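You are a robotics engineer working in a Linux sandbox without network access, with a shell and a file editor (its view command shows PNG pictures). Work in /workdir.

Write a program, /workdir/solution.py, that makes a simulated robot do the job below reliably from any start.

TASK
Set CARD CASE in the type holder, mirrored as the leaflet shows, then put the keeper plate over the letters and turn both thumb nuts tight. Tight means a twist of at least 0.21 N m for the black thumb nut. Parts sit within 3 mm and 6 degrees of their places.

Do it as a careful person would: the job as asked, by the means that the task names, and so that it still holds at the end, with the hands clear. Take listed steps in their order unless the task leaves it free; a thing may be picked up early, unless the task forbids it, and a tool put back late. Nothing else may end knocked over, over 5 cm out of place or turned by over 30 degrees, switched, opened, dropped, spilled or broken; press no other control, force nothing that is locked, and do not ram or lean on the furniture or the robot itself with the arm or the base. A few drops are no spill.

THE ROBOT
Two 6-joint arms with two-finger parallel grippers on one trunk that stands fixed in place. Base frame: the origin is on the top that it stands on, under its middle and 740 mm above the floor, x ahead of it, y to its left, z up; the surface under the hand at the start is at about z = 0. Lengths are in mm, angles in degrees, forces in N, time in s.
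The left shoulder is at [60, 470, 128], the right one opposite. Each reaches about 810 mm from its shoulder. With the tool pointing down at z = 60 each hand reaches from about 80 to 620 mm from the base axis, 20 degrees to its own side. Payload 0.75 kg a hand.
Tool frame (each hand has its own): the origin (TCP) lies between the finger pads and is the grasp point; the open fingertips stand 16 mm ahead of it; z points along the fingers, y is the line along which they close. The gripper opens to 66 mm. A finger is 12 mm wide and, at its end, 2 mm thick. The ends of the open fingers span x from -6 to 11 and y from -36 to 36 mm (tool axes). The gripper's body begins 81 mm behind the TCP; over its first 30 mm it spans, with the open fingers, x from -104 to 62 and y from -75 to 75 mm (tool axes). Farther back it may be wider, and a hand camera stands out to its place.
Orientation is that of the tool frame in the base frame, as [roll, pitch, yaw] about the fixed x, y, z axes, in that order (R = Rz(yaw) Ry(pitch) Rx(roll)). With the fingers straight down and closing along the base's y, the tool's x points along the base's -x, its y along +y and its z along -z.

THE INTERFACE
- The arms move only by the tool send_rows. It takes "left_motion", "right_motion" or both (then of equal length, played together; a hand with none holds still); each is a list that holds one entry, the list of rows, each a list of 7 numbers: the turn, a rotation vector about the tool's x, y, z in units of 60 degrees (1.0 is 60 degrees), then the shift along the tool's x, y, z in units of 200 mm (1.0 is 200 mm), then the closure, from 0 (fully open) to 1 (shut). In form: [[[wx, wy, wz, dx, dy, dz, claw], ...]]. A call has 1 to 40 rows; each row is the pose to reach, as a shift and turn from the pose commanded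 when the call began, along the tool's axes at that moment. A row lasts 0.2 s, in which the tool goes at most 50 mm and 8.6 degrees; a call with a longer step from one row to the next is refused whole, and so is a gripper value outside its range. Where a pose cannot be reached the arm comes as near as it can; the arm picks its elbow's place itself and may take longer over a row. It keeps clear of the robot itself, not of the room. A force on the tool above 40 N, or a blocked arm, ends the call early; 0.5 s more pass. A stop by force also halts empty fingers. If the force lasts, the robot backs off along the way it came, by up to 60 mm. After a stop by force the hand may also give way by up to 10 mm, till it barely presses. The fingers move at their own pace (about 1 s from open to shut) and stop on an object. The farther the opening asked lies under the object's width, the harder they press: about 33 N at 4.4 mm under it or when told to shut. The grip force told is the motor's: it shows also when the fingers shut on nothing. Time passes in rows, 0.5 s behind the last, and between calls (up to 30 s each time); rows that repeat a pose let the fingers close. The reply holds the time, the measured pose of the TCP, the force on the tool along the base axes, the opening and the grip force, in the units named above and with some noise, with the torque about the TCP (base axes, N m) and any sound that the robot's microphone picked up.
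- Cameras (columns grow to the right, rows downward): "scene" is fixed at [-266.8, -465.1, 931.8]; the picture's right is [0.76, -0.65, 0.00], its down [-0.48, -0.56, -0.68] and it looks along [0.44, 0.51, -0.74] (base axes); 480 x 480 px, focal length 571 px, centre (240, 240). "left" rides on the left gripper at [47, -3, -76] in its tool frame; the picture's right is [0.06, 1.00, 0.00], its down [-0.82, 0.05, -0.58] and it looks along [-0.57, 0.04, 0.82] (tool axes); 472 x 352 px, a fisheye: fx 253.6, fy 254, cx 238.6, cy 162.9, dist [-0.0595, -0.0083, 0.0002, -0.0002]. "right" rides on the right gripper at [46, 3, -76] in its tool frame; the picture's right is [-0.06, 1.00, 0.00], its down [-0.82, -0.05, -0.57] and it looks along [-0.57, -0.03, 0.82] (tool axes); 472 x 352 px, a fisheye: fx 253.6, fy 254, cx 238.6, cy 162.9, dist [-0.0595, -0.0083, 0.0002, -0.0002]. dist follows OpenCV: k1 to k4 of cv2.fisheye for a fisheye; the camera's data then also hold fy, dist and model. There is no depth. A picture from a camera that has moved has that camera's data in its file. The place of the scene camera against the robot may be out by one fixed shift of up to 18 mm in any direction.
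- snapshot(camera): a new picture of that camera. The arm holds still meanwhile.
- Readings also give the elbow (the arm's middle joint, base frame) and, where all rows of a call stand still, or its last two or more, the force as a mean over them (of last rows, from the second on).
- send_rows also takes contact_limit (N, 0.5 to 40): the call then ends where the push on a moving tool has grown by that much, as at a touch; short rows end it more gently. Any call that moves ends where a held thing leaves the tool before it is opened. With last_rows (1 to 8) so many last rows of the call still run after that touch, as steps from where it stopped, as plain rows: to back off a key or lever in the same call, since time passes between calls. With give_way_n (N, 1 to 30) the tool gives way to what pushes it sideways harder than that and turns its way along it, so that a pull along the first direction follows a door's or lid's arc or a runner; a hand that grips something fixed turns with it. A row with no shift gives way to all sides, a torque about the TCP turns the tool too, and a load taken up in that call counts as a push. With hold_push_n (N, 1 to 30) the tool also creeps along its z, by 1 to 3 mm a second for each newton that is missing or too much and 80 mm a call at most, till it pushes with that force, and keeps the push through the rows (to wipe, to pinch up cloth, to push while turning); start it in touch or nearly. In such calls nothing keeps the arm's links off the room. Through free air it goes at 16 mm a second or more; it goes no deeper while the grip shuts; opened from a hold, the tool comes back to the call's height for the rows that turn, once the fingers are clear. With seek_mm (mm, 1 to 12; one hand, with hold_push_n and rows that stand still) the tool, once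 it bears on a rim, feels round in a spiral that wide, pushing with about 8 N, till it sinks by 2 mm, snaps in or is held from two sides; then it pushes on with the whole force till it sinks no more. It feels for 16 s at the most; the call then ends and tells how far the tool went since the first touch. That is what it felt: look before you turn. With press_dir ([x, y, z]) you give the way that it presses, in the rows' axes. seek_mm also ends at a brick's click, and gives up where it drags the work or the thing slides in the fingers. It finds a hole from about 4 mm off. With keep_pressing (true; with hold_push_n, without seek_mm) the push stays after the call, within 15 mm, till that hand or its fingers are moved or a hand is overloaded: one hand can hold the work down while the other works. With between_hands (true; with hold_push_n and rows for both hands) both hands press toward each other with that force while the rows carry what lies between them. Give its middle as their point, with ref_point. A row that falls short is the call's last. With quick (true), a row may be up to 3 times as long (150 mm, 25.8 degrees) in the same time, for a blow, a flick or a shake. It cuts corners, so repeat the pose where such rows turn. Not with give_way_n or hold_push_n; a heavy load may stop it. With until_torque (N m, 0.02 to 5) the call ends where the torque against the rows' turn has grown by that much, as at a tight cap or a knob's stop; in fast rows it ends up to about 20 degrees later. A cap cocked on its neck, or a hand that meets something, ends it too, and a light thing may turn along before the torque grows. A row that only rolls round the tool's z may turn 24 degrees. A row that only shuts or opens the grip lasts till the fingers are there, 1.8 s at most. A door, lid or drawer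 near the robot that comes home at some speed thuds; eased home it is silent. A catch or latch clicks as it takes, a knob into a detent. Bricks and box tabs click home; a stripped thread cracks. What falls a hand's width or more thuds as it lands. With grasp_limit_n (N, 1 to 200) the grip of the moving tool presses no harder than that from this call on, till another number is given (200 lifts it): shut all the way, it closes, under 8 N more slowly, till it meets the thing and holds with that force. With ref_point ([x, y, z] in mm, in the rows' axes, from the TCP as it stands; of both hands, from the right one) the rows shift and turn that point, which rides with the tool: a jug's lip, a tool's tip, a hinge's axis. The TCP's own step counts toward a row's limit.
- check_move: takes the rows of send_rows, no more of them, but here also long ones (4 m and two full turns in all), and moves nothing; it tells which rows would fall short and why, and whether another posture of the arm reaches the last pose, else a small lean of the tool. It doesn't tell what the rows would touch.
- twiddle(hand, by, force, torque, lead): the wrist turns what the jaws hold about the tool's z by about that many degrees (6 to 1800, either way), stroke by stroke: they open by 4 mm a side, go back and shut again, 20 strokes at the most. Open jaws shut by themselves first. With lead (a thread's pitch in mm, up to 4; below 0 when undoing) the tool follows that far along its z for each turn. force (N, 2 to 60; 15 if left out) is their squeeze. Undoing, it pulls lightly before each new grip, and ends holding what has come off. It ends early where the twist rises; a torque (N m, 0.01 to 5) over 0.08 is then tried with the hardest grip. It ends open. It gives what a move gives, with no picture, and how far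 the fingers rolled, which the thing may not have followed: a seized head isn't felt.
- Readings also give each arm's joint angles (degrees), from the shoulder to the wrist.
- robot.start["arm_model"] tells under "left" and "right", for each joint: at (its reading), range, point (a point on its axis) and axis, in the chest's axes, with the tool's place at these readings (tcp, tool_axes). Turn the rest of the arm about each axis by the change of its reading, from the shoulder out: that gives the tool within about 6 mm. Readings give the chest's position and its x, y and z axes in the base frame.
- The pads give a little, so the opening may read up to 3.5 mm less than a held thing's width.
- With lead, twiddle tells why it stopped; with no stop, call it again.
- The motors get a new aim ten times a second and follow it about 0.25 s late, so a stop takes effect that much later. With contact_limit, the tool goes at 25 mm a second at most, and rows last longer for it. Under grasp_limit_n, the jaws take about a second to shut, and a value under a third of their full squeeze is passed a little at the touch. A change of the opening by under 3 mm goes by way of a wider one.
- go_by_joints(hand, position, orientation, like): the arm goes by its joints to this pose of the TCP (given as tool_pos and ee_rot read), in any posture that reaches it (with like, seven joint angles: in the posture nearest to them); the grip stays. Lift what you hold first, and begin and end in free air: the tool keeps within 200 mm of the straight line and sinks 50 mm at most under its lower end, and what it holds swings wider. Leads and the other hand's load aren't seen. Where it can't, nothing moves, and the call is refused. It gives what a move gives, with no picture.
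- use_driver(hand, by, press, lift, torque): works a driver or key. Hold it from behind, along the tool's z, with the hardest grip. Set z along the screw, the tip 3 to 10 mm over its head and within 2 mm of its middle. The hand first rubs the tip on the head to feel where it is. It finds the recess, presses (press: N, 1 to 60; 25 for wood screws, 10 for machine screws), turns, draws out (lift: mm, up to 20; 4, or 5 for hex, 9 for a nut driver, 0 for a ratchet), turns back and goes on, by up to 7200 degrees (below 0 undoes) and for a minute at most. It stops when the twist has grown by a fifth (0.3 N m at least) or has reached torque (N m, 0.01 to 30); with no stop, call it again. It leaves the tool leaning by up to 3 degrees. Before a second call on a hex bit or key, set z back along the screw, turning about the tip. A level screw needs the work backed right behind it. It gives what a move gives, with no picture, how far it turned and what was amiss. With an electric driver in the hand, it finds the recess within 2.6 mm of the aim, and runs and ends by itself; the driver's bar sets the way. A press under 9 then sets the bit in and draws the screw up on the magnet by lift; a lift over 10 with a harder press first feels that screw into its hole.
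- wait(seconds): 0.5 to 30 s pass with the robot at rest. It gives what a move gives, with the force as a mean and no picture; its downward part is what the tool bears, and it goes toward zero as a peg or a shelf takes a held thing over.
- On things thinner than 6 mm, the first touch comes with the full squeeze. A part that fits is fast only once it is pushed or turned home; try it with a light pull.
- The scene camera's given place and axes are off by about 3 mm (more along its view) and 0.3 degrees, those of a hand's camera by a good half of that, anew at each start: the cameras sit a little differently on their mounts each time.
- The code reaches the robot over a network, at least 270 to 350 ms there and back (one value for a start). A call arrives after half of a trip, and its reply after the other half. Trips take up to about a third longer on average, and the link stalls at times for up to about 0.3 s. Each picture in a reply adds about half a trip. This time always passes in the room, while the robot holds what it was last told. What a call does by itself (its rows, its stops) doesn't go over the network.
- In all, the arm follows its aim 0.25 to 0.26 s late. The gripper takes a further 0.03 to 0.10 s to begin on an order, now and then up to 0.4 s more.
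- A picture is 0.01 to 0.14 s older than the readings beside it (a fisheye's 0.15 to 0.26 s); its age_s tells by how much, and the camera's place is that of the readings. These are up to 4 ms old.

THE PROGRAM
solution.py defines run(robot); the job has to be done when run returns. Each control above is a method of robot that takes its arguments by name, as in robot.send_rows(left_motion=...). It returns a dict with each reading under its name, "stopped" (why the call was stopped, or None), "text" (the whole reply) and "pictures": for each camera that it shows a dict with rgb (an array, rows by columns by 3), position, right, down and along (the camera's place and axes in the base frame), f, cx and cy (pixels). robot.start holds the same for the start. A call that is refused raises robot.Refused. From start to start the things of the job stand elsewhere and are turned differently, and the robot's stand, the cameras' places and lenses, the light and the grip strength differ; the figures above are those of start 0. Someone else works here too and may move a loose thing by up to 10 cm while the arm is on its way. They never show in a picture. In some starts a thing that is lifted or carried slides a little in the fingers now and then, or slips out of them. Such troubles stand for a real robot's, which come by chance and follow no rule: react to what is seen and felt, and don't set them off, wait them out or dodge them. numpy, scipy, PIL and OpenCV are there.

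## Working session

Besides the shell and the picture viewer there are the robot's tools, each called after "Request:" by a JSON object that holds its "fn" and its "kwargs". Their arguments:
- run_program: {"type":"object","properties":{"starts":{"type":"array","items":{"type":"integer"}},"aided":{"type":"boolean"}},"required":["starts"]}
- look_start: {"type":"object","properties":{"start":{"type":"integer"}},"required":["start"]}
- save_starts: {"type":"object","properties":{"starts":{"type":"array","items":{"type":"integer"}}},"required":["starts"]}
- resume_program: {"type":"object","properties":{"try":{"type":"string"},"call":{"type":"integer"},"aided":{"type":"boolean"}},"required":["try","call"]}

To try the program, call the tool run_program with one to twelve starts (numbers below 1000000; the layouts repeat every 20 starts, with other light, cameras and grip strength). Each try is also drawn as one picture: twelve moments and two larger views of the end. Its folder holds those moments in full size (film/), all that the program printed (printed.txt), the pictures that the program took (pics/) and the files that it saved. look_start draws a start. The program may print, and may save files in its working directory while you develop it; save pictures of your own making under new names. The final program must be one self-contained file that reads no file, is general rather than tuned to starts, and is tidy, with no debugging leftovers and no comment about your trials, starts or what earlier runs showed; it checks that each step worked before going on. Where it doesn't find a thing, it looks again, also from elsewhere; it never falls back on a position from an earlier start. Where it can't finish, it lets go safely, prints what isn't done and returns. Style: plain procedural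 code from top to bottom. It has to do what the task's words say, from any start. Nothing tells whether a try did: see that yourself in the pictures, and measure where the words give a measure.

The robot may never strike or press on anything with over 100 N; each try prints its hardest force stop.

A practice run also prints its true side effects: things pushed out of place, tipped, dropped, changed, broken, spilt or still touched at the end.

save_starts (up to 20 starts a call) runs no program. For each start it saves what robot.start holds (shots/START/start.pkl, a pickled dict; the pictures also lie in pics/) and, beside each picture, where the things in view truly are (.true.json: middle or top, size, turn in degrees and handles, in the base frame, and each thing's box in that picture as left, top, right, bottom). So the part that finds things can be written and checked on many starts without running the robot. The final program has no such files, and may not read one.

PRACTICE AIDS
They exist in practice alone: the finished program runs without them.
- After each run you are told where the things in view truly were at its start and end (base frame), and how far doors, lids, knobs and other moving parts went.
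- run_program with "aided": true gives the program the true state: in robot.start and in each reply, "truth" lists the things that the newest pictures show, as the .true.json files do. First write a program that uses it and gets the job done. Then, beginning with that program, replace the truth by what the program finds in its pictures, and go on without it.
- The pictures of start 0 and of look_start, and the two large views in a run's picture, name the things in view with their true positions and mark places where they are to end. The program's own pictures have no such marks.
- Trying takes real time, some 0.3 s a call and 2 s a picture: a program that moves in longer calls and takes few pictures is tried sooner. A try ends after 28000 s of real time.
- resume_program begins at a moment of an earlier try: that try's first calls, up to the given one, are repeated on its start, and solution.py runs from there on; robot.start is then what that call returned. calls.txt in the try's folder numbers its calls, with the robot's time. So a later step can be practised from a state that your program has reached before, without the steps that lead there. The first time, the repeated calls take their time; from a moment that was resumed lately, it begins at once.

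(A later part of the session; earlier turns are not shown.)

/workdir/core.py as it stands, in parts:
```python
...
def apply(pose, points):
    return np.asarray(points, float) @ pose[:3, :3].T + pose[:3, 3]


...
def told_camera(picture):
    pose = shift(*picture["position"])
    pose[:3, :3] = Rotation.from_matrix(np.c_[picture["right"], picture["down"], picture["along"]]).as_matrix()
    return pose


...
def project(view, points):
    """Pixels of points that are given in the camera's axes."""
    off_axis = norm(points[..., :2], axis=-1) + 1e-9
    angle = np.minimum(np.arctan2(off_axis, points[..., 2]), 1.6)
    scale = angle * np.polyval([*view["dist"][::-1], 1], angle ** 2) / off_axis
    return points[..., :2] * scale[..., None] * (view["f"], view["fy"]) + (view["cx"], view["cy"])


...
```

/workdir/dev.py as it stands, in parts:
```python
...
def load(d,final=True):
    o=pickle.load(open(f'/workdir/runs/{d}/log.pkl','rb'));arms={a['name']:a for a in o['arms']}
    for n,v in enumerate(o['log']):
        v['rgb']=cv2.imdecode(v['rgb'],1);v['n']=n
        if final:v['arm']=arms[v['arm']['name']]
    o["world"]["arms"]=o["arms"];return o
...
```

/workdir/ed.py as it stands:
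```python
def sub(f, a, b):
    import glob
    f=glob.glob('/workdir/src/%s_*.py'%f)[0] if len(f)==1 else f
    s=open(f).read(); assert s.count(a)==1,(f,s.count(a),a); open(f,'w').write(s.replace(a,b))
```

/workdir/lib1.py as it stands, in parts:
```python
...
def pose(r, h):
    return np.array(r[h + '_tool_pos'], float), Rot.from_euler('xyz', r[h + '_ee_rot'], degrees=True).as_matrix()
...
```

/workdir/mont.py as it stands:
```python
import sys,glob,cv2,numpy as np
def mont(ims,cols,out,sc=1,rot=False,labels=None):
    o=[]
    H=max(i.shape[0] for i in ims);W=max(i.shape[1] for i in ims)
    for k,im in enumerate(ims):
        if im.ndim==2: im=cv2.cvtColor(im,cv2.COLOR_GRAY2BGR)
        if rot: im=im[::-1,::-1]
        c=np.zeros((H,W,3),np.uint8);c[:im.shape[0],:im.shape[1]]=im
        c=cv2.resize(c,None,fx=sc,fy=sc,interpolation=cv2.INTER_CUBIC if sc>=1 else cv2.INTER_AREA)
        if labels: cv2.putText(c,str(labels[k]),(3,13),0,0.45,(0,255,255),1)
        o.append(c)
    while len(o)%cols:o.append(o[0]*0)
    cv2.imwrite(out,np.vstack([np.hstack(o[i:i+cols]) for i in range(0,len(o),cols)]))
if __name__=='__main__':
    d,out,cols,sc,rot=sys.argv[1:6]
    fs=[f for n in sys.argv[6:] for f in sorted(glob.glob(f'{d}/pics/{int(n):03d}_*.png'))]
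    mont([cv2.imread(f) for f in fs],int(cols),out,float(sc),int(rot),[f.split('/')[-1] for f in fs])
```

Request:
{"fn": "run_program", "kwargs": {"starts": [5016,61717,7218,83919,9040,104561,1182,127343,13654,148885,15929,163372], "aided": false}}

```text
start 5016: the program ran to its end; ended at 1264 s after 633 calls; force stops 0; side effects: none; picture: runs/032_start5016/film.png
truly, at the start (base frame, mm): brass letter c block middle [290.0, 291.0, 13.0], turned -178.0 degrees; brass letter a block middle [316.0, 347.0, 13.0], turned 22.0 degrees; brass letter r block middle [452.0, 183.0, 13.0], turned 41.0 degrees; brass letter d block middle [354.0, -24.0, 13.0], turned -84.0 degrees; brass letter c block middle [410.0, 71.0, 13.0], turned 178.0 degrees; brass letter a block middle [189.0, 97.0, 13.0], turned 97.0 degrees; brass letter s block middle [262.0, 105.0, 13.0], turned 124.0 degrees; brass letter e block middle [351.0, 282.0, 13.0], turned 99.0 degrees; blue keeper plate middle [329.0, -250.0, 18.0], turned 9.0 degrees; black thumb nut middle [377.0, 223.0, 8.0], turned -58.0 degrees; black thumb nut middle [90.0, 157.0, 8.0], turned 161.0 degrees; brass letter p block middle [315.0, -125.0, 13.0], turned -85.0 degrees; plate rest middle [329.0, -250.0, 7.0], turned -82.0 degrees; brass letter n block middle [410.0, 335.0, 13.0], turned -94.0 degrees; leaflet middle [621.0, 166.0, 133.0], turned -80.0 degrees
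truly, at the end (base frame, mm): brass letter c block middle [345.0, 75.0, 19.0], turned -90.0 degrees; brass letter a block middle [345.0, 91.0, 19.0], turned -90.0 degrees; brass letter r block middle [345.0, 108.0, 19.0], turned -90.0 degrees; brass letter d block middle [345.0, 124.0, 19.0], turned -90.0 degrees; brass letter c block middle [315.0, 77.0, 19.0], turned -90.0 degrees; brass letter a block middle [315.0, 94.0, 19.0], turned -90.0 degrees; brass letter s block middle [315.0, 109.0, 19.0], turned -90.0 degrees; brass letter e block middle [315.0, 124.0, 19.0], turned -90.0 degrees; blue keeper plate middle [331.0, 101.0, 22.0], turned -90.0 degrees; black thumb nut middle [330.0, 40.0, 34.0], turned -5.0 degrees; black thumb nut middle [330.0, 160.0, 34.0], turned -91.0 degrees; plate rest middle [329.0, -250.0, 7.0], turned -82.0 degrees

start 61717: the program ran to its end; ended at 1319 s after 683 calls; force stops 0; side effects: none; picture: runs/032_start61717/film.png
truly, at the start (base frame, mm): brass letter c block middle [364.0, 169.0, 13.0], turned -119.0 degrees; brass letter a block middle [284.0, 455.0, 13.0], turned -47.0 degrees; brass letter r block middle [185.0, 286.0, 13.0], turned -46.0 degrees; brass letter d block middle [249.0, -81.0, 13.0], turned -94.0 degrees; brass letter c block middle [403.0, 115.0, 13.0], turned -169.0 degrees; brass letter a block middle [45.0, -159.0, 13.0], turned -27.0 degrees; brass letter s block middle [234.0, 174.0, 13.0], turned -168.0 degrees; brass letter e block middle [75.0, 166.0, 13.0], turned -80.0 degrees; blue keeper plate middle [282.0, -245.0, 18.0], turned -14.0 degrees; black thumb nut middle [172.0, 92.0, 8.0], turned -90.0 degrees; black thumb nut middle [341.0, -112.0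, 8.0], turned -104.0 degrees; brass letter p block middle [265.0, -175.0, 13.0], turned -85.0 degrees; leaflet middle [576.0, -9.0, 133.0], turned -92.0 degrees; plate rest middle [282.0, -245.0, 7.0], turned -105.0 degrees; brass letter n block middle [360.0, 285.0, 13.0], turned -94.0 degrees
truly, at the end (base frame, mm): brass letter c block middle [295.0, 25.0, 19.0], turned -90.0 degrees; brass letter a block middle [295.0, 41.0, 19.0], turned -90.0 degrees; brass letter r block middle [295.0, 58.0, 19.0], turned -90.0 degrees; brass letter d block middle [295.0, 73.0, 19.0], turned -90.0 degrees; brass letter c block middle [265.0, 27.0, 19.0], turned -90.0 degrees; brass letter a block middle [265.0, 44.0, 19.0], turned -90.0 degrees; brass letter s block middle [265.0, 59.0, 19.0], turned -90.0 degrees; brass letter e block middle [265.0, 74.0, 19.0], turned -90.0 degrees; blue keeper plate middle [280.0, 51.0, 22.0], turned 90.0 degrees; black thumb nut middle [280.0, 110.0, 34.0], turned -8.0 degrees; black thumb nut middle [280.0, -10.0, 34.0], turned -21.0 degrees; brass letter n block middle [360.0, 285.0, 13.0], turned -94.0 degrees; plate rest middle [282.0, -246.0, 7.0], turned -105.0 degrees

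start 7218: the program ran to its end; ended at 1373 s after 720 calls; force stops 0; side effects: none; picture: runs/032_start7218/film.png
truly, at the start (base frame, mm): brass letter c block middle [289.0, 334.0, 13.0], turned -131.0 degrees; brass letter a block middle [165.0, -21.0, 13.0], turned 140.0 degrees; brass letter r block middle [167.0, 125.0, 13.0], turned -82.0 degrees; brass letter d block middle [251.0, 40.0, 13.0], turned -64.0 degrees; brass letter c block middle [130.0, -131.0, 13.0], turned 113.0 degrees; brass letter a block middle [419.0, 35.0, 13.0], turned 35.0 degrees; brass letter s block middle [177.0, 73.0, 13.0], turned -10.0 degrees; brass letter e block middle [319.0, 296.0, 13.0], turned 159.0 degrees; blue keeper plate middle [299.0, -301.0, 18.0], turned -7.0 degrees; black thumb nut middle [375.0, -155.0, 8.0], turned 134.0 degrees; black thumb nut middle [412.0, 109.0, 8.0], turned 59.0 degrees; brass letter p block middle [315.0, -225.0, 13.0], turned -85.0 degrees; brass letter n block middle [410.0, 235.0, 13.0], turned -94.0 degrees; plate rest middle [299.0, -301.0, 7.0], turned -98.0 degrees; leaflet middle [638.0, -12.0, 133.0], turned -87.0 degrees
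truly, at the end (base frame, mm): brass letter c block middle [315.0, -22.0, 19.0], turned -90.0 degrees; brass letter a block middle [345.0, -7.0, 19.0], turned -89.0 degrees; brass letter r block middle [345.0, 9.0, 19.0], turned -89.0 degrees; brass letter d block middle [345.0, 25.0, 19.0], turned -90.0 degrees; brass letter c block middle [345.0, -25.0, 19.0], turned -89.0 degrees; brass letter a block middle [315.0, -5.0, 19.0], turned -90.0 degrees; brass letter s block middle [315.0, 11.0, 19.0], turned -90.0 degrees; brass letter e block middle [315.0, 24.0, 19.0], turned -90.0 degrees; blue keeper plate middle [330.0, 1.0, 22.0], turned 90.0 degrees; black thumb nut middle [330.0, -60.0, 34.0], turned -144.0 degrees; black thumb nut middle [330.0, 60.0, 34.0], turned 114.0 degrees; plate rest middle [299.0, -301.0, 7.0], turned -98.0 degrees; brass letter p block middle [315.0, -225.0, 13.0], turned -85.0 degrees; brass letter n block middle [410.0, 235.0, 13.0], turned -94.0 degrees

start 83919: the program ran to its end; ended at 1275 s after 672 calls; force stops 0; side effects: none; picture: runs/032_start83919/film.png
truly, at the start (base frame, mm): brass letter c block middle [256.0, 461.0, 13.0], turned -77.0 degrees; brass letter a block middle [77.0, 8.0, 13.0], turned 36.0 degrees; brass letter r block middle [58.0, 315.0, 13.0], turned 178.0 degrees; brass letter d block middle [294.0, 147.0, 13.0], turned 68.0 degrees; brass letter c block middle [117.0, 2.0, 13.0], turned -170.0 degrees; brass letter a block middle [108.0, -120.0, 13.0], turned -151.0 degrees; brass letter s block middle [251.0, 224.0, 13.0], turned -166.0 degrees; brass letter e block middle [65.0, 217.0, 13.0], turned -91.0 degrees; blue keeper plate middle [279.0,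 -248.0, 18.0], turned -7.0 degrees; black thumb nut middle [330.0, -40.0, 8.0], turned -100.0 degrees; black thumb nut middle [283.0, 66.0, 8.0], turned -93.0 degrees; plate rest middle [279.0, -248.0, 7.0], turned -98.0 degrees; brass letter n block middle [260.0, 335.0, 13.0], turned -94.0 degrees
truly, at the end (base frame, mm): brass letter c block middle [195.0, 75.0, 19.0], turned -90.0 degrees; brass letter a block middle [195.0, 91.0, 19.0], turned -90.0 degrees; brass letter r block middle [195.0, 107.0, 19.0], turned -90.0 degrees; brass letter d block middle [195.0, 123.0, 19.0], turned -90.0 degrees; brass letter c block middle [165.0, 77.0, 19.0], turned -90.0 degrees; brass letter a block middle [165.0, 94.0, 19.0], turned -90.0 degrees; brass letter s block middle [165.0, 109.0, 19.0], turned -90.0 degrees; brass letter e block middle [165.0, 123.0, 19.0], turned -90.0 degrees; blue keeper plate middle [180.0, 101.0, 22.0], turned 90.0 degrees; black thumb nut middle [180.0, 40.0, 34.0], turned 8.0 degrees; black thumb nut middle [180.0, 160.0, 34.0], turned -32.0 degrees; plate rest middle [279.0, -248.0, 7.0], turned -98.0 degrees

start 9040: the program ran to its end; ended at 1367 s after 722 calls; force stops 0; side effects: none; picture: runs/032_start9040/film.png
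truly, at the start (base frame, mm): brass letter c block middle [128.0, 160.0, 13.0], turned -141.0 degrees; brass letter a block middle [102.0, 69.0, 13.0], turned 142.0 degrees; brass letter r block middle [188.0, 445.0, 13.0], turned 13.0 degrees; brass letter d block middle [123.0, -121.0, 13.0], turned 70.0 degrees; brass letter c block middle [319.0, 71.0, 13.0], turned 107.0 degrees; brass letter a block middle [300.0, -9.0, 13.0], turned -175.0 degrees; brass letter s block middle [175.0, -43.0, 13.0], turned -72.0 degrees; brass letter e block middle [233.0, 368.0, 13.0], turned -156.0 degrees; blue keeper plate middle [268.0, -257.0, 18.0], turned -4.0 degrees; black thumb nut middle [260.0, -46.0, 8.0], turned -177.0 degrees; black thumb nut middle [329.0, 252.0, 8.0], turned 96.0 degrees; brass letter n block middle [310.0, 335.0, 13.0], turned -94.0 degrees; plate rest middle [268.0, -257.0, 7.0], turned -95.0 degrees; leaflet middle [489.0, 102.0, 133.0], turned -94.0 degrees; brass letter p block middle [215.0, -125.0, 13.0], turned -85.0 degrees
truly, at the end (base frame, mm): brass letter c block middle [245.0, 75.0, 19.0], turned -90.0 degrees; brass letter a block middle [245.0, 91.0, 19.0], turned -90.0 degrees; brass letter r block middle [245.0, 107.0, 19.0], turned -90.0 degrees; brass letter d block middle [245.0, 123.0, 19.0], turned -90.0 degrees; brass letter c block middle [215.0, 77.0, 19.0], turned -90.0 degrees; brass letter a block middle [215.0, 94.0, 19.0], turned -90.0 degrees; brass letter s block middle [215.0, 109.0, 19.0], turned -90.0 degrees; brass letter e block middle [215.0, 123.0, 19.0], turned -90.0 degrees; blue keeper plate middle [231.0, 101.0, 22.0], turned 90.0 degrees; black thumb nut middle [230.0, 40.0, 34.0], turned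 -112.0 degrees; black thumb nut middle [230.0, 160.0, 34.0], turned 141.0 degrees; brass letter n block middle [310.0, 335.0, 13.0], turned -94.0 degrees; plate rest middle [268.0, -257.0, 7.0], turned -95.0 degrees

start 104561: the program ran to its end; ended at 1684 s after 866 calls; force stops 0; side effects: type sort8 was pushed out of place; picture: runs/032_start104561/film.png
truly, at the start (base frame, mm): brass letter c block middle [331.0, 213.0, 13.0], turned 177.0 degrees; brass letter a block middle [182.0, 16.0, 13.0], turned -164.0 degrees; brass letter r block middle [296.0, 229.0, 13.0], turned -82.0 degrees; brass letter d block middle [316.0, -100.0, 13.0], turned 63.0 degrees; brass letter c block middle [188.0, -163.0, 13.0], turned -84.0 degrees; brass letter a block middle [344.0, 129.0, 13.0], turned -157.0 degrees; brass letter s block middle [160.0, 254.0, 13.0], turned 18.0 degrees; brass letter e block middle [393.0, 245.0, 13.0], turned 10.0 degrees; blue keeper plate middle [212.0, -297.0, 18.0], turned 1.0 degrees; black thumb nut middle [301.0, 424.0, 8.0], turned -161.0 degrees; black thumb nut middle [416.0, -247.0, 8.0], turned 105.0 degrees; brass letter n block middle [360.0, 285.0, 13.0], turned -94.0 degrees; leaflet middle [539.0, 78.0, 133.0], turned -97.0 degrees; brass letter p block middle [265.0, -175.0, 13.0], turned -85.0 degrees; plate rest middle [212.0, -297.0, 7.0], turned -90.0 degrees
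truly, at the end (base frame, mm): brass letter c block middle [295.0, 25.0, 19.0], turned -90.0 degrees; brass letter a block middle [265.0, 44.0, 19.0], turned -90.0 degrees; brass letter r block middle [295.0, 58.0, 19.0], turned -90.0 degrees; brass letter d block middle [295.0, 73.0, 19.0], turned -90.0 degrees; brass letter c block middle [265.0, 27.0, 19.0], turned -90.0 degrees; brass letter a block middle [295.0, 41.0, 19.0], turned -90.0 degrees; brass letter s block middle [265.0, 59.0, 19.0], turned -90.0 degrees; brass letter e block middle [265.0, 73.0, 19.0], turned -90.0 degrees; blue keeper plate middle [280.0, 51.0, 22.0], turned -90.0 degrees; black thumb nut middle [280.0, 110.0, 34.0], turned -142.0 degrees; black thumb nut middle [280.0, -10.0, 34.0], turned -156.0 degrees; plate rest middle [212.0, -297.0, 7.0], turned -90.0 degrees; brass letter n block middle [360.0, 287.0, 13.0], turned 85.0 degrees

start 1182: the program ran to its end; ended at 1568 s after 794 calls; force stops 0; side effects: none; picture: runs/032_start1182/film.png
truly, at the start (base frame, mm): brass letter c block middle [128.0, 264.0, 13.0], turned 29.0 degrees; brass letter a block middle [290.0, -63.0, 13.0], turned -143.0 degrees; brass letter r block middle [286.0, 265.0, 13.0], turned 98.0 degrees; brass letter d block middle [130.0, -318.0, 13.0], turned 30.0 degrees; brass letter c block middle [71.0, -67.0, 13.0], turned 29.0 degrees; brass letter a block middle [194.0, 147.0, 13.0], turned -70.0 degrees; brass letter s block middle [256.0, 142.0, 13.0], turned -142.0 degrees; brass letter e block middle [83.0, -16.0, 13.0], turned -122.0 degrees; blue keeper plate middle [314.0, -382.0, 18.0], turned 10.0 degrees; black thumb nut middle [19.0, 122.0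, 8.0], turned 167.0 degrees; black thumb nut middle [211.0, -254.0, 8.0], turned 167.0 degrees; brass letter n block middle [260.0, 185.0, 13.0], turned -94.0 degrees; leaflet middle [492.0, -40.0, 133.0], turned -88.0 degrees; brass letter p block middle [165.0, -275.0, 13.0], turned -85.0 degrees; plate rest middle [314.0, -382.0, 7.0], turned -81.0 degrees
truly, at the end (base frame, mm): brass letter c block middle [165.0, -72.0, 19.0], turned -90.0 degrees; brass letter a block middle [195.0, -57.0, 19.0], turned -90.0 degrees; brass letter r block middle [195.0, -41.0, 19.0], turned -90.0 degrees; brass letter d block middle [195.0, -25.0, 19.0], turned -90.0 degrees; brass letter c block middle [195.0, -74.0, 19.0], turned -90.0 degrees; brass letter a block middle [165.0, -55.0, 19.0], turned -90.0 degrees; brass letter s block middle [165.0, -40.0, 19.0], turned -90.0 degrees; brass letter e block middle [165.0, -26.0, 19.0], turned -90.0 degrees; blue keeper plate middle [181.0, -49.0, 22.0], turned 90.0 degrees; black thumb nut middle [180.0, 10.0, 34.0], turned -144.0 degrees; black thumb nut middle [180.0, -110.0, 34.0], turned -111.0 degrees; plate rest middle [314.0, -382.0, 7.0], turned -81.0 degrees; brass letter p block middle [165.0, -275.0, 13.0], turned -85.0 degrees

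start 127343: the program ran to its end; ended at 1632 s after 850 calls; force stops 0; side effects: none; picture: runs/032_start127343/film.png
truly, at the start (base frame, mm): brass letter c block middle [444.0, 260.0, 13.0], turned -84.0 degrees; brass letter a block middle [308.0, -103.0, 13.0], turned 90.0 degrees; brass letter r block middle [395.0, -67.0, 13.0], turned 152.0 degrees; brass letter d block middle [426.0, 50.0, 13.0], turned -171.0 degrees; brass letter c block middle [217.0, -241.0, 13.0], turned 67.0 degrees; brass letter a block middle [399.0, 125.0, 13.0], turned -97.0 degrees; brass letter s block middle [329.0, 370.0, 13.0], turned -102.0 degrees; brass letter e block middle [292.0, 285.0, 13.0], turned 27.0 degrees; blue keeper plate middle [446.0, -355.0, 18.0], turned -11.0 degrees; black thumb nut middle [509.0, 227.0, 8.0], turned 149.0 degrees; black thumb nut middle [115.0, -268.0, 8.0], turned -51.0 degrees; brass letter p block middle [315.0, -225.0, 13.0], turned -85.0 degrees; brass letter n block middle [410.0, 235.0, 13.0], turned -94.0 degrees; leaflet middle [651.0, 17.0, 133.0], turned -90.0 degrees; plate rest middle [446.0, -355.0, 7.0], turned -102.0 degrees
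truly, at the end (base frame, mm): brass letter c block middle [345.0, -25.0, 19.0], turned -90.0 degrees; brass letter a block middle [315.0, -6.0, 19.0], turned -90.0 degrees; brass letter r block middle [345.0, 8.0, 19.0], turned -90.0 degrees; brass letter d block middle [345.0, 24.0, 19.0], turned -90.0 degrees; brass letter c block middle [315.0, -23.0, 19.0], turned -90.0 degrees; brass letter a block middle [345.0, -9.0, 19.0], turned -90.0 degrees; brass letter s block middle [315.0, 9.0, 19.0], turned -90.0 degrees; brass letter e block middle [315.0, 23.0, 19.0], turned -90.0 degrees; blue keeper plate middle [330.0, 0.0, 22.0], turned 90.0 degrees; black thumb nut middle [330.0, 60.0, 34.0], turned -124.0 degrees; black thumb nut middle [330.0, -60.0, 34.0], turned 2.0 degrees; plate rest middle [446.0, -355.0, 7.0], turned -102.0 degrees; brass letter p block middle [315.0, -225.0, 13.0], turned -85.0 degrees; brass letter n block middle [410.0, 235.0, 13.0], turned -94.0 degrees

start 13654: the program ran to its end; ended at 1335 s after 672 calls; force stops 0; side effects: none; picture: runs/032_start13654/film.png
truly, at the start (base frame, mm): brass letter c block middle [169.0, 384.0, 13.0], turned 144.0 degrees; brass letter a block middle [39.0, 156.0, 13.0], turned 134.0 degrees; brass letter r block middle [282.0, 413.0, 13.0], turned -35.0 degrees; brass letter d block middle [345.0, 18.0, 13.0], turned 122.0 degrees; brass letter c block middle [322.0, -150.0, 13.0], turned -106.0 degrees; brass letter a block middle [149.0, 172.0, 13.0], turned 171.0 degrees; brass letter s block middle [154.0, -37.0, 13.0], turned -94.0 degrees; brass letter e block middle [81.0, 202.0, 13.0], turned -165.0 degrees; blue keeper plate middle [222.0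, -257.0, 18.0], turned 12.0 degrees; black thumb nut middle [213.0, 431.0, 8.0], turned 38.0 degrees; black thumb nut middle [420.0, -193.0, 8.0], turned 179.0 degrees; brass letter p block middle [215.0, -125.0, 13.0], turned -85.0 degrees; leaflet middle [540.0, 78.0, 133.0], turned -93.0 degrees; brass letter n block middle [310.0, 335.0, 13.0], turned -94.0 degrees; plate rest middle [222.0, -257.0, 7.0], turned -79.0 degrees
truly, at the end (base frame, mm): brass letter c block middle [245.0, 75.0, 19.0], turned -90.0 degrees; brass letter a block middle [215.0, 94.0, 19.0], turned -90.0 degrees; brass letter r block middle [245.0, 107.0, 19.0], turned -90.0 degrees; brass letter d block middle [245.0, 123.0, 19.0], turned -90.0 degrees; brass letter c block middle [215.0, 77.0, 19.0], turned -90.0 degrees; brass letter a block middle [245.0, 91.0, 19.0], turned -90.0 degrees; brass letter s block middle [215.0, 109.0, 19.0], turned -90.0 degrees; brass letter e block middle [215.0, 123.0, 19.0], turned -90.0 degrees; blue keeper plate middle [230.0, 101.0, 22.0], turned -90.0 degrees; black thumb nut middle [230.0, 160.0, 34.0], turned 60.0 degrees; black thumb nut middle [230.0, 40.0, 34.0], turned 68.0 degrees; brass letter n block middle [310.0, 335.0, 13.0], turned -94.0 degrees; plate rest middle [222.0, -257.0, 7.0], turned -79.0 degrees

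start 148885: the program ran to its end; ended at 1437 s after 752 calls; force stops 0; side effects: none; picture: runs/032_start148885/film.png
truly, at the start (base frame, mm): brass letter c block middle [347.0, 329.0, 13.0], turned 17.0 degrees; brass letter a block middle [297.0, -144.0, 13.0], turned -104.0 degrees; brass letter r block middle [265.0, 191.0, 13.0], turned 54.0 degrees; brass letter d block middle [248.0, -95.0, 13.0], turned 41.0 degrees; brass letter c block middle [375.0, -217.0, 13.0], turned -94.0 degrees; brass letter a block middle [250.0, -351.0, 13.0], turned 45.0 degrees; brass letter s block middle [396.0, 274.0, 13.0], turned 121.0 degrees; brass letter e block middle [373.0, 134.0, 13.0], turned 41.0 degrees; blue keeper plate middle [360.0, -341.0, 18.0], turned -32.0 degrees; black thumb nut middle [209.0, 122.0, 8.0], turned 138.0 degrees; black thumb nut middle [153.0, -54.0, 8.0], turned -13.0 degrees; brass letter n block middle [410.0, 235.0, 13.0], turned -94.0 degrees; brass letter p block middle [315.0, -225.0, 13.0], turned -85.0 degrees; plate rest middle [360.0, -341.0, 7.0], turned -123.0 degrees; leaflet middle [642.0, 74.0, 133.0], turned -83.0 degrees
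truly, at the end (base frame, mm): brass letter c block middle [315.0, -21.0, 19.0], turned -90.0 degrees; brass letter a block middle [315.0, -5.0, 19.0], turned -90.0 degrees; brass letter r block middle [345.0, 9.0, 19.0], turned -90.0 degrees; brass letter d block middle [345.0, 25.0, 19.0], turned -90.0 degrees; brass letter c block middle [345.0, -25.0, 19.0], turned -90.0 degrees; brass letter a block middle [345.0, -7.0, 19.0], turned -90.0 degrees; brass letter s block middle [315.0, 11.0, 19.0], turned -90.0 degrees; brass letter e block middle [315.0, 24.0, 19.0], turned -90.0 degrees; blue keeper plate middle [330.0, 1.0, 22.0], turned 90.0 degrees; black thumb nut middle [330.0, 60.0, 34.0], turned -146.0 degrees; black thumb nut middle [330.0, -60.0, 34.0], turned 34.0 degrees; plate rest middle [360.0, -341.0, 7.0], turned -123.0 degrees; brass letter p block middle [315.0, -225.0, 13.0], turned -85.0 degrees; brass letter n block middle [410.0, 235.0, 13.0], turned -94.0 degrees

start 15929: the program ran to its end; ended at 1143 s after 589 calls; force stops 0; side effects: none; picture: runs/032_start15929/film.png
truly, at the start (base frame, mm): brass letter c block middle [265.0, 231.0, 13.0], turned 93.0 degrees; brass letter a block middle [113.0, 33.0, 13.0], turned -41.0 degrees; brass letter r block middle [189.0, 286.0, 13.0], turned -83.0 degrees; brass letter d block middle [403.0, -346.0, 13.0], turned 25.0 degrees; brass letter c block middle [322.0, -46.0, 13.0], turned 91.0 degrees; brass letter a block middle [340.0, 144.0, 13.0], turned 0.0 degrees; brass letter s block middle [197.0, 188.0, 13.0], turned -61.0 degrees; brass letter e block middle [154.0, 38.0, 13.0], turned -85.0 degrees; blue keeper plate middle [265.0, -250.0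, 18.0], turned 8.0 degrees; black thumb nut middle [255.0, 344.0, 8.0], turned 171.0 degrees; black thumb nut middle [121.0, -97.0, 8.0], turned -95.0 degrees; brass letter p block middle [215.0, -175.0, 13.0], turned -85.0 degrees; brass letter n block middle [310.0, 285.0, 13.0], turned -94.0 degrees; plate rest middle [265.0, -250.0, 7.0], turned -83.0 degrees; leaflet middle [533.0, 116.0, 133.0], turned -85.0 degrees
truly, at the end (base frame, mm): brass letter c block middle [245.0, 25.0, 19.0], turned -90.0 degrees; brass letter a block middle [215.0, 44.0, 19.0], turned -90.0 degrees; brass letter r block middle [245.0, 57.0, 19.0], turned -90.0 degrees; brass letter d block middle [245.0, 74.0, 19.0], turned -91.0 degrees; brass letter c block middle [215.0, 27.0, 19.0], turned -90.0 degrees; brass letter a block middle [245.0, 41.0, 19.0], turned -90.0 degrees; brass letter s block middle [215.0, 59.0, 19.0], turned -90.0 degrees; brass letter e block middle [215.0, 73.0, 19.0], turned -90.0 degrees; blue keeper plate middle [231.0, 51.0, 22.0], turned -90.0 degrees; black thumb nut middle [230.0, 110.0, 34.0], turned -149.0 degrees; black thumb nut middle [230.0, -10.0, 34.0], turned -44.0 degrees; brass letter n block middle [310.0, 285.0, 13.0], turned -94.0 degrees; plate rest middle [265.0, -250.0, 7.0], turned -83.0 degrees

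start 163372: the program ran to its end; ended at 2347 s after 1169 calls; force stops 0; side effects: none; picture: runs/032_start163372/film.png
truly, at the start (base frame, mm): brass letter c block middle [131.0, -32.0, 13.0], turned 32.0 degrees; brass letter a block middle [389.0, 55.0, 13.0], turned -65.0 degrees; brass letter r block middle [203.0, 79.0, 13.0], turned -171.0 degrees; brass letter d block middle [340.0, 29.0, 13.0], turned 56.0 degrees; brass letter c block middle [289.0, -213.0, 13.0], turned -13.0 degrees; brass letter a block middle [349.0, -191.0, 13.0], turned -173.0 degrees; brass letter s block middle [241.0, 173.0, 13.0], turned 55.0 degrees; brass letter e block middle [102.0, 230.0, 13.0], turned -156.0 degrees; blue keeper plate middle [248.0, -418.0, 18.0], turned -5.0 degrees; black thumb nut middle [181.0, -129.0, 8.0], turned 26.0 degrees; black thumb nut middle [70.0, 38.0, 8.0], turned -99.0 degrees; brass letter n block middle [360.0, 185.0, 13.0], turned -94.0 degrees; brass letter p block middle [265.0, -275.0, 13.0], turned -85.0 degrees; leaflet middle [573.0, -145.0, 133.0], turned -86.0 degrees; plate rest middle [248.0, -418.0, 7.0], turned -96.0 degrees
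truly, at the end (base frame, mm): brass letter c block middle [265.0, -73.0, 19.0], turned -90.0 degrees; brass letter a block middle [265.0, -56.0, 19.0], turned -90.0 degrees; brass letter r block middle [295.0, -41.0, 19.0], turned -90.0 degrees; brass letter d block middle [295.0, -25.0, 19.0], turned -90.0 degrees; brass letter c block middle [295.0, -74.0, 19.0], turned -90.0 degrees; brass letter a block middle [295.0, -57.0, 19.0], turned -90.0 degrees; brass letter s block middle [265.0, -39.0, 19.0], turned -90.0 degrees; brass letter e block middle [265.0, -26.0, 19.0], turned -90.0 degrees; blue keeper plate middle [280.0, -49.0, 22.0], turned 90.0 degrees; black thumb nut middle [280.0, -110.0, 34.0], turned 87.0 degrees; black thumb nut middle [280.0, 10.0, 34.0], turned -156.0 degrees; plate rest middle [249.0, -418.0, 7.0], turned -96.0 degrees; brass letter p block middle [265.0, -275.0, 13.0], turned -85.0 degrees
```

```bash
cd /workdir; cat runs/032_*/printed.txt; for d in runs/032_*; do echo $d $(ls $d/pics/*.png | wc -l); done; cat nth.py; ls runs/032_start104561 runs/032_start104561/pics | head -20; cat $(ls runs/032_start104561/pics/*.json | sed -n 10p)
```

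```text
runs/032_start104561 148
runs/032_start1182 127
runs/032_start127343 127
runs/032_start13654 88
runs/032_start148885 108
runs/032_start15929 84
runs/032_start163372 153
runs/032_start5016 83
runs/032_start61717 101
runs/032_start7218 104
runs/032_start83919 101
runs/032_start9040 101
import sys,glob,cv2
from mont import mont
d=sys.argv[1]; fs=sorted([f for f in glob.glob(f'runs/{d}/pics/*.png') if not f.split('/')[-1].startswith('000_')],key=lambda f:int(f.split('/')[-1].split('_')[0]))
ns=[int(a) for a in sys.argv[4:]]
mont([cv2.imread(fs[n-1]) for n in ns],int(sys.argv[2]),'cmp.png',float(sys.argv[3]),0,[f'{n} '+fs[n-1].split('/')[-1] for n in ns])
runs/032_start104561:
calls.txt
film
film.png
pics
printed.txt
solution.py

runs/032_start104561/pics:
000_left.json
000_left.png
000_right.json
000_right.png
000_scene.json
000_scene.png
004_left.json
004_left.png
007_left.json
007_left.png
009_left.json
{"position": [81.4, -171.1, 396.4], "right": [-0.9891, 0.147, -0.0124], "down": [0.1284, 0.8995, 0.4177], "along": [0.0726, 0.4115, -0.9085], "f": 253.6, "cx": 238.6, "cy": 162.9, "fy": 254.0, "dist": [-0.0595, -0.0083, 0.0002, -0.0002], "model": "fisheye", "age_s": 0.247}
```

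View /workdir/runs/032_start104561/film.png

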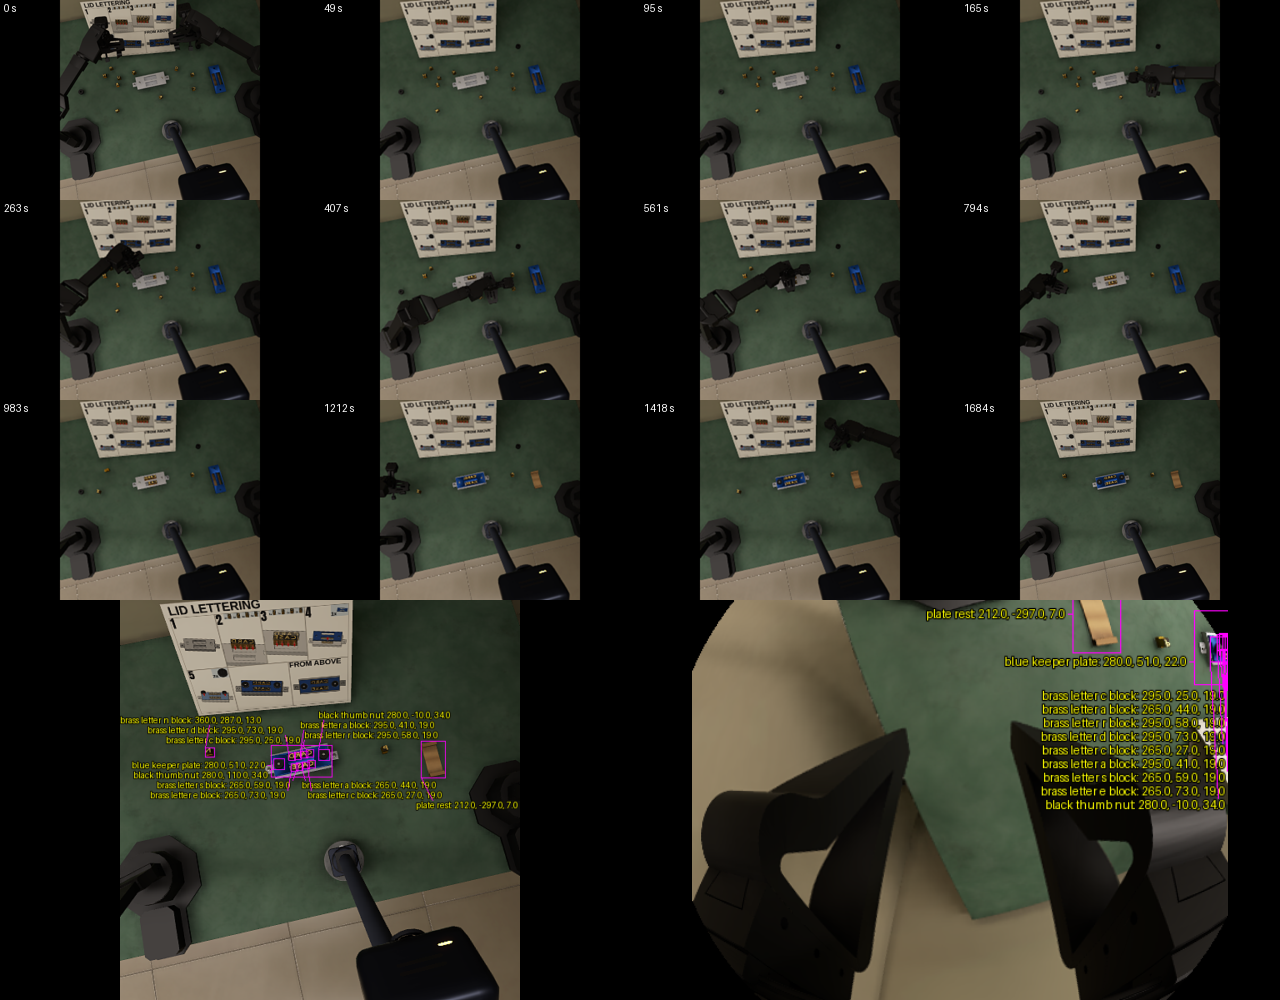

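```bash
cd /workdir && cat > crop.py <<'E'
import sys,glob,cv2,json,numpy as np
from core import *
from mont import mont
d=sys.argv[1]; spot=np.array([float(a) for a in sys.argv[2:5]]); maxd=float(sys.argv[5]); half=float(sys.argv[6]); lo,hi=int(sys.argv[7]),int(sys.argv[8])
fs=sorted([f for f in glob.glob(f'runs/{d}/pics/*.png') if not f.split('/')[-1].startswith('000_')],key=lambda f:int(f.split('/')[-1].split('_')[0]))
ts=[l.split()[1] for l in open(f'runs/{d}/calls.txt') if 'snapshot' in l]
ims,lab=[],[]
for n,f in enumerate(fs,1):
    v=json.load(open(f[:-4]+'.json')); C=told_camera(v); p=apply(inv(C),spot); u=project(v,p)
    if lo<=n<=hi and norm(p)<maxd and 70<u[0]<400 and 10<u[1]<260 and p[2]>0:
        r=int(half*254/norm(p)); im=cv2.copyMakeBorder(cv2.imread(f),r,r,r,r,0)
        im=im[int(u[1]):int(u[1])+2*r,int(u[0]):int(u[0])+2*r]
        ims.append(cv2.resize((255*(im/255.)**.7).astype(np.uint8),(260,260),interpolation=cv2.INTER_CUBIC)); lab.append(f'{n} {ts[n-1]}s')
print(len(ims)); mont(ims,6,'cmp.png',1.0,0,lab)
E
python3 crop.py 032_start104561 365 275 13 330 70 1 200
```

```text
33
```

View /workdir/cmp.png

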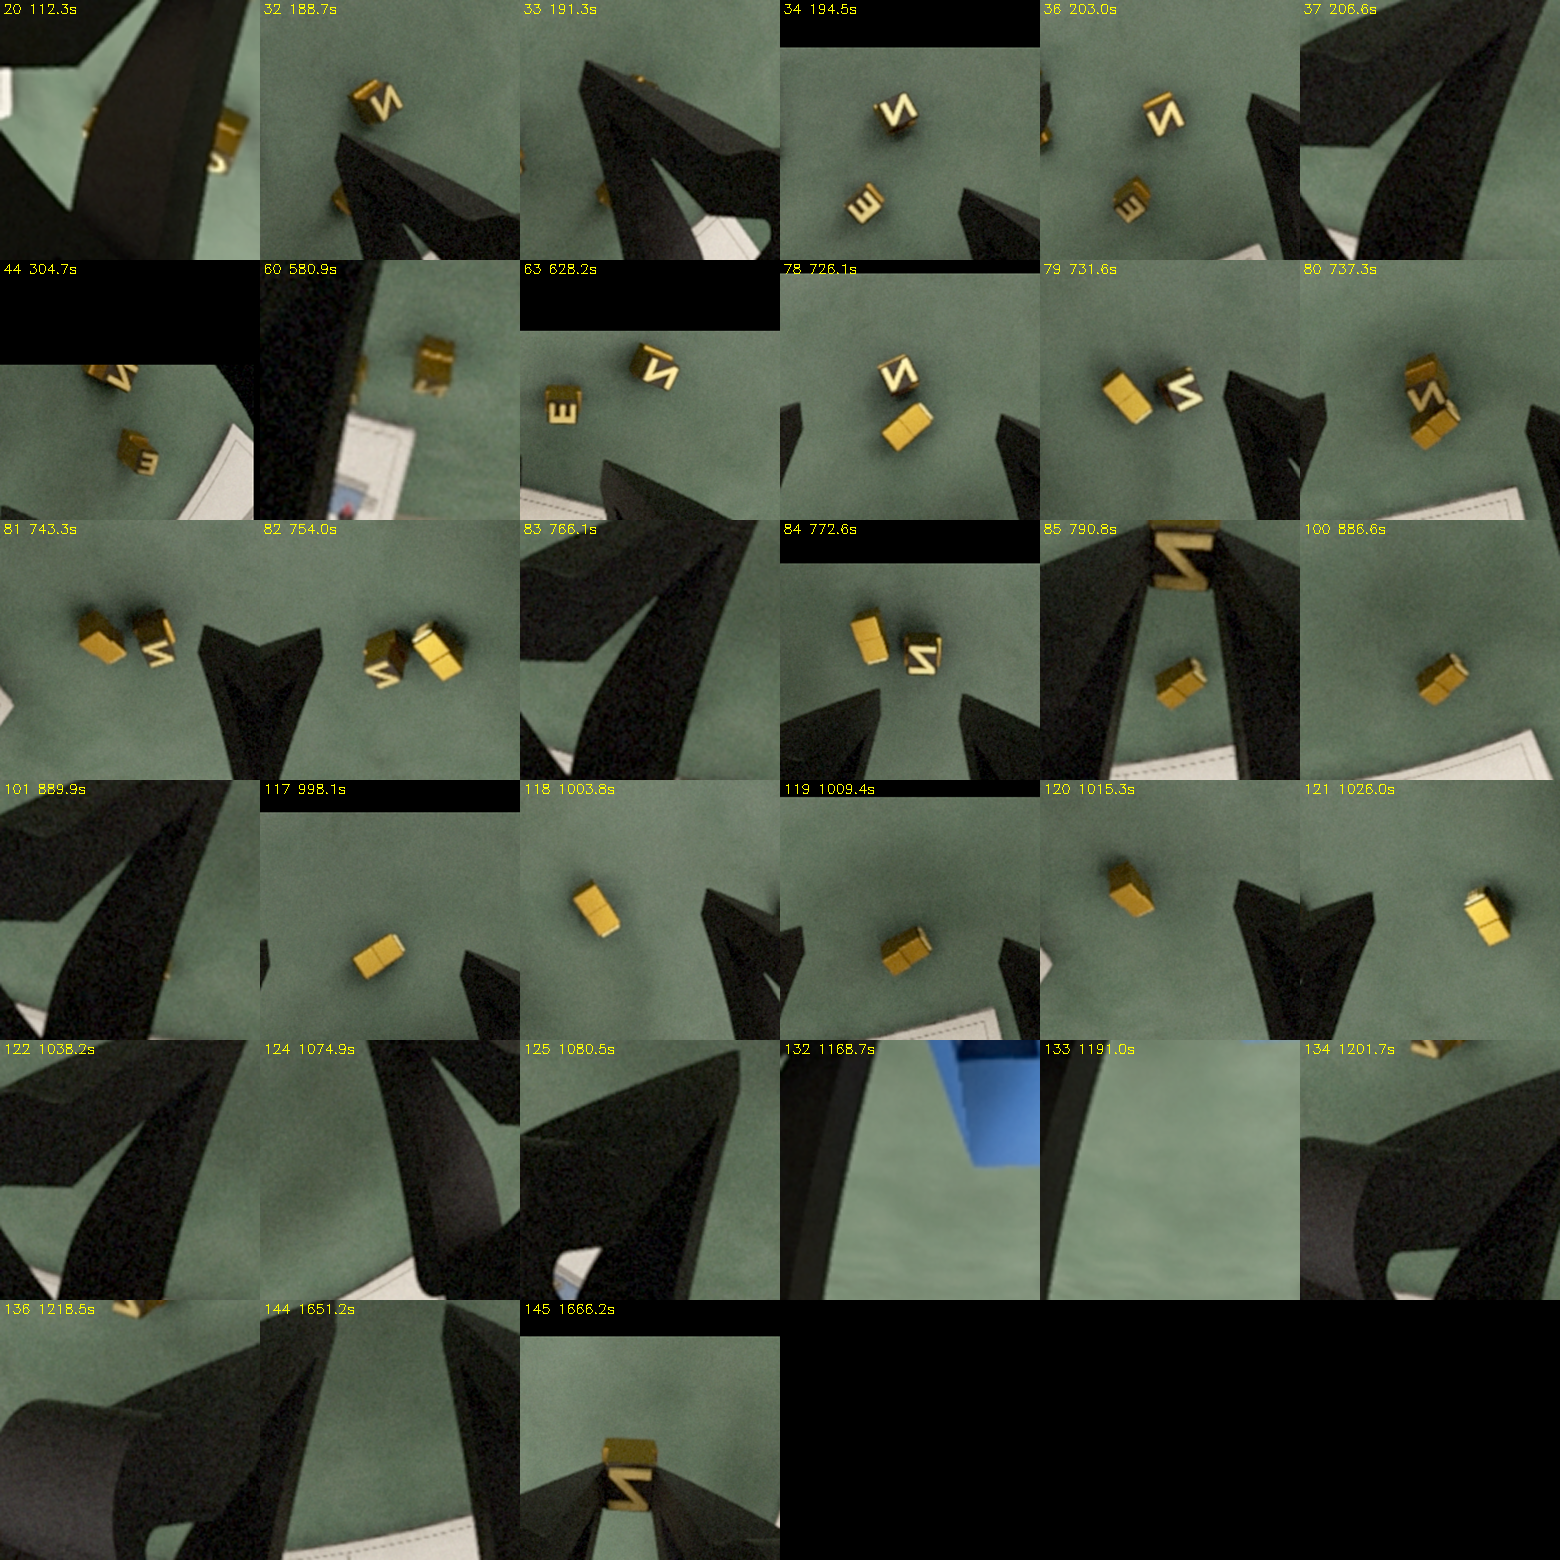

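```bash
cd /workdir && python3 - <<'E'
from ed import sub
sub('e','''def read_letter(view, thing):''','''def backward(kind, pose, margin=0.0):
    """An N reads the same either way up, so it is kept turned one way. Whether this pose is the other."""
    return kind == "N" and pose[1, 0] > -margin


def read_letter(view, thing):''')
sub('e','''    if kind == "N" and pose[1, 0] > 0:  # It reads the same either way up, so keep to one way.
''','''    if backward(kind, pose):
''')
sub('f','''        for place in sorted(places, key''','''        places = [place for place in places if not backward(thing["kind"], place, 0.4)]
        for place in sorted(places, key''')
sub('f','''            other["sure"] = False
            world["loose"] = [each''','''            other["sure"], world["dropped"] = False, True
            world["loose"] = [each''')
sub('h','''    """Returns a spare letter to where it first stood, if something that fell has knocked it away."""''','''    """Returns a spare letter to where it first stood, if it was moved on account of something that fell."""''')
sub('h','''            reasons.append(str(setback))
    else:''','''            reasons.append(str(setback))
            print(f"Step broken off: {setback}.")
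    else:''')
E
python3 nth.py 032_start163372 8 0.42 $(seq 40 103)
```

```text
(no output)
```

View /workdir/cmp.png

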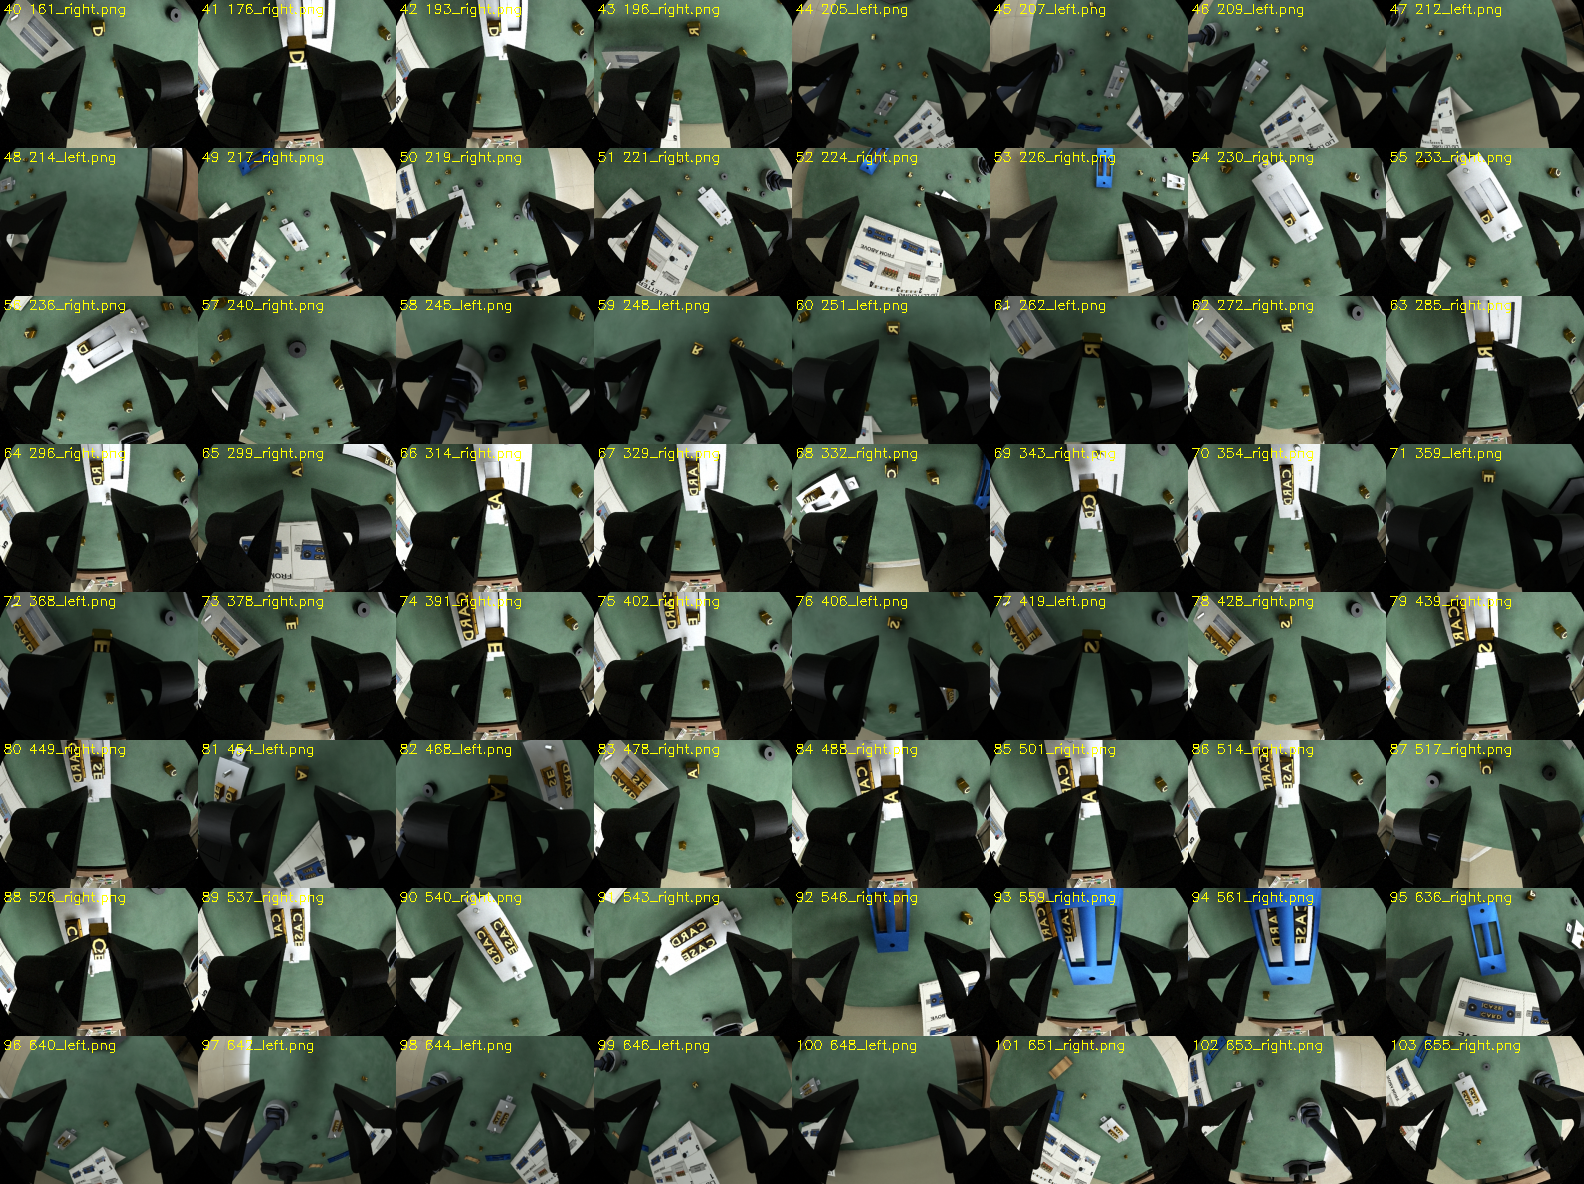

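```bash
cd /workdir && python3 nth.py 032_start163372 8 0.42 $(seq 104 150); cp cmp.png cmp2.png; python3 nth.py 032_start163372 3 1.1 92 93 94; sed -n 556,640p runs/032_start163372/calls.txt | awk '{printf "%s:%s:%s ", $1,$2,substr($4,1,2)}'
```

```text
556:1092.5:se 557:1096.9:se 558:1099.3:se 559:1100.6:se 560:1102.9:se 561:1107.1:se 562:1110.2:se 563:1111.5:se 564:1114.2:se 565:1118.5:se 566:1121.0:se 567:1125.3:se 568:1127.5:se 569:1128.8:se 570:1131.5:se 571:1134.3:se 572:1134.8:ch 573:1138.5:se 574:1141.0:se 575:1142.9:se 576:1144.8:se 577:1146.8:se 578:1149.1:se 579:1149.6:ch 580:1152.3:se 581:1152.6:sn 582:1157.1:se 583:1160.5:se 584:1160.9:sn 585:1163.8:se 586:1164.1:sn 587:1166.6:se 588:1166.9:sn 589:1169.6:se 590:1170.0:sn 591:1172.7:se 592:1173.0:sn 593:1175.7:se 594:1179.3:se 595:1179.6:sn 596:1182.5:se 597:1182.9:sn 598:1185.4:se 599:1185.7:sn 600:1188.4:se 601:1188.8:sn 602:1191.4:se 603:1191.8:sn 604:1194.5:se 605:1195.0:ch 606:1200.3:se 607:1200.7:sn 608:1201.5:ch 609:1202.8:se 610:1203.1:sn 611:1203.8:ch 612:1208.2:se 613:1208.6:sn 614:1218.0:ch 615:1222.1:se 616:1222.5:sn 617:1227.7:se 618:1228.2:ch 619:1233.9:se 620:1234.2:sn 621:1240.3:se 622:1240.7:ch 623:1246.2:se 624:1246.5:sn 625:1247.1:ch 626:1251.6:se 627:1252.0:sn 628:1253.7:ch 629:1259.4:se 630:1259.8:sn 631:1260.9:ch 632:1263.4:se 633:1264.6:se 634:1265.9:se 635:1267.8:se 636:1270.6:se 637:1273.3:se 638:1273.7:ch 639:1277.6:se 640:1278.0:sn 
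```

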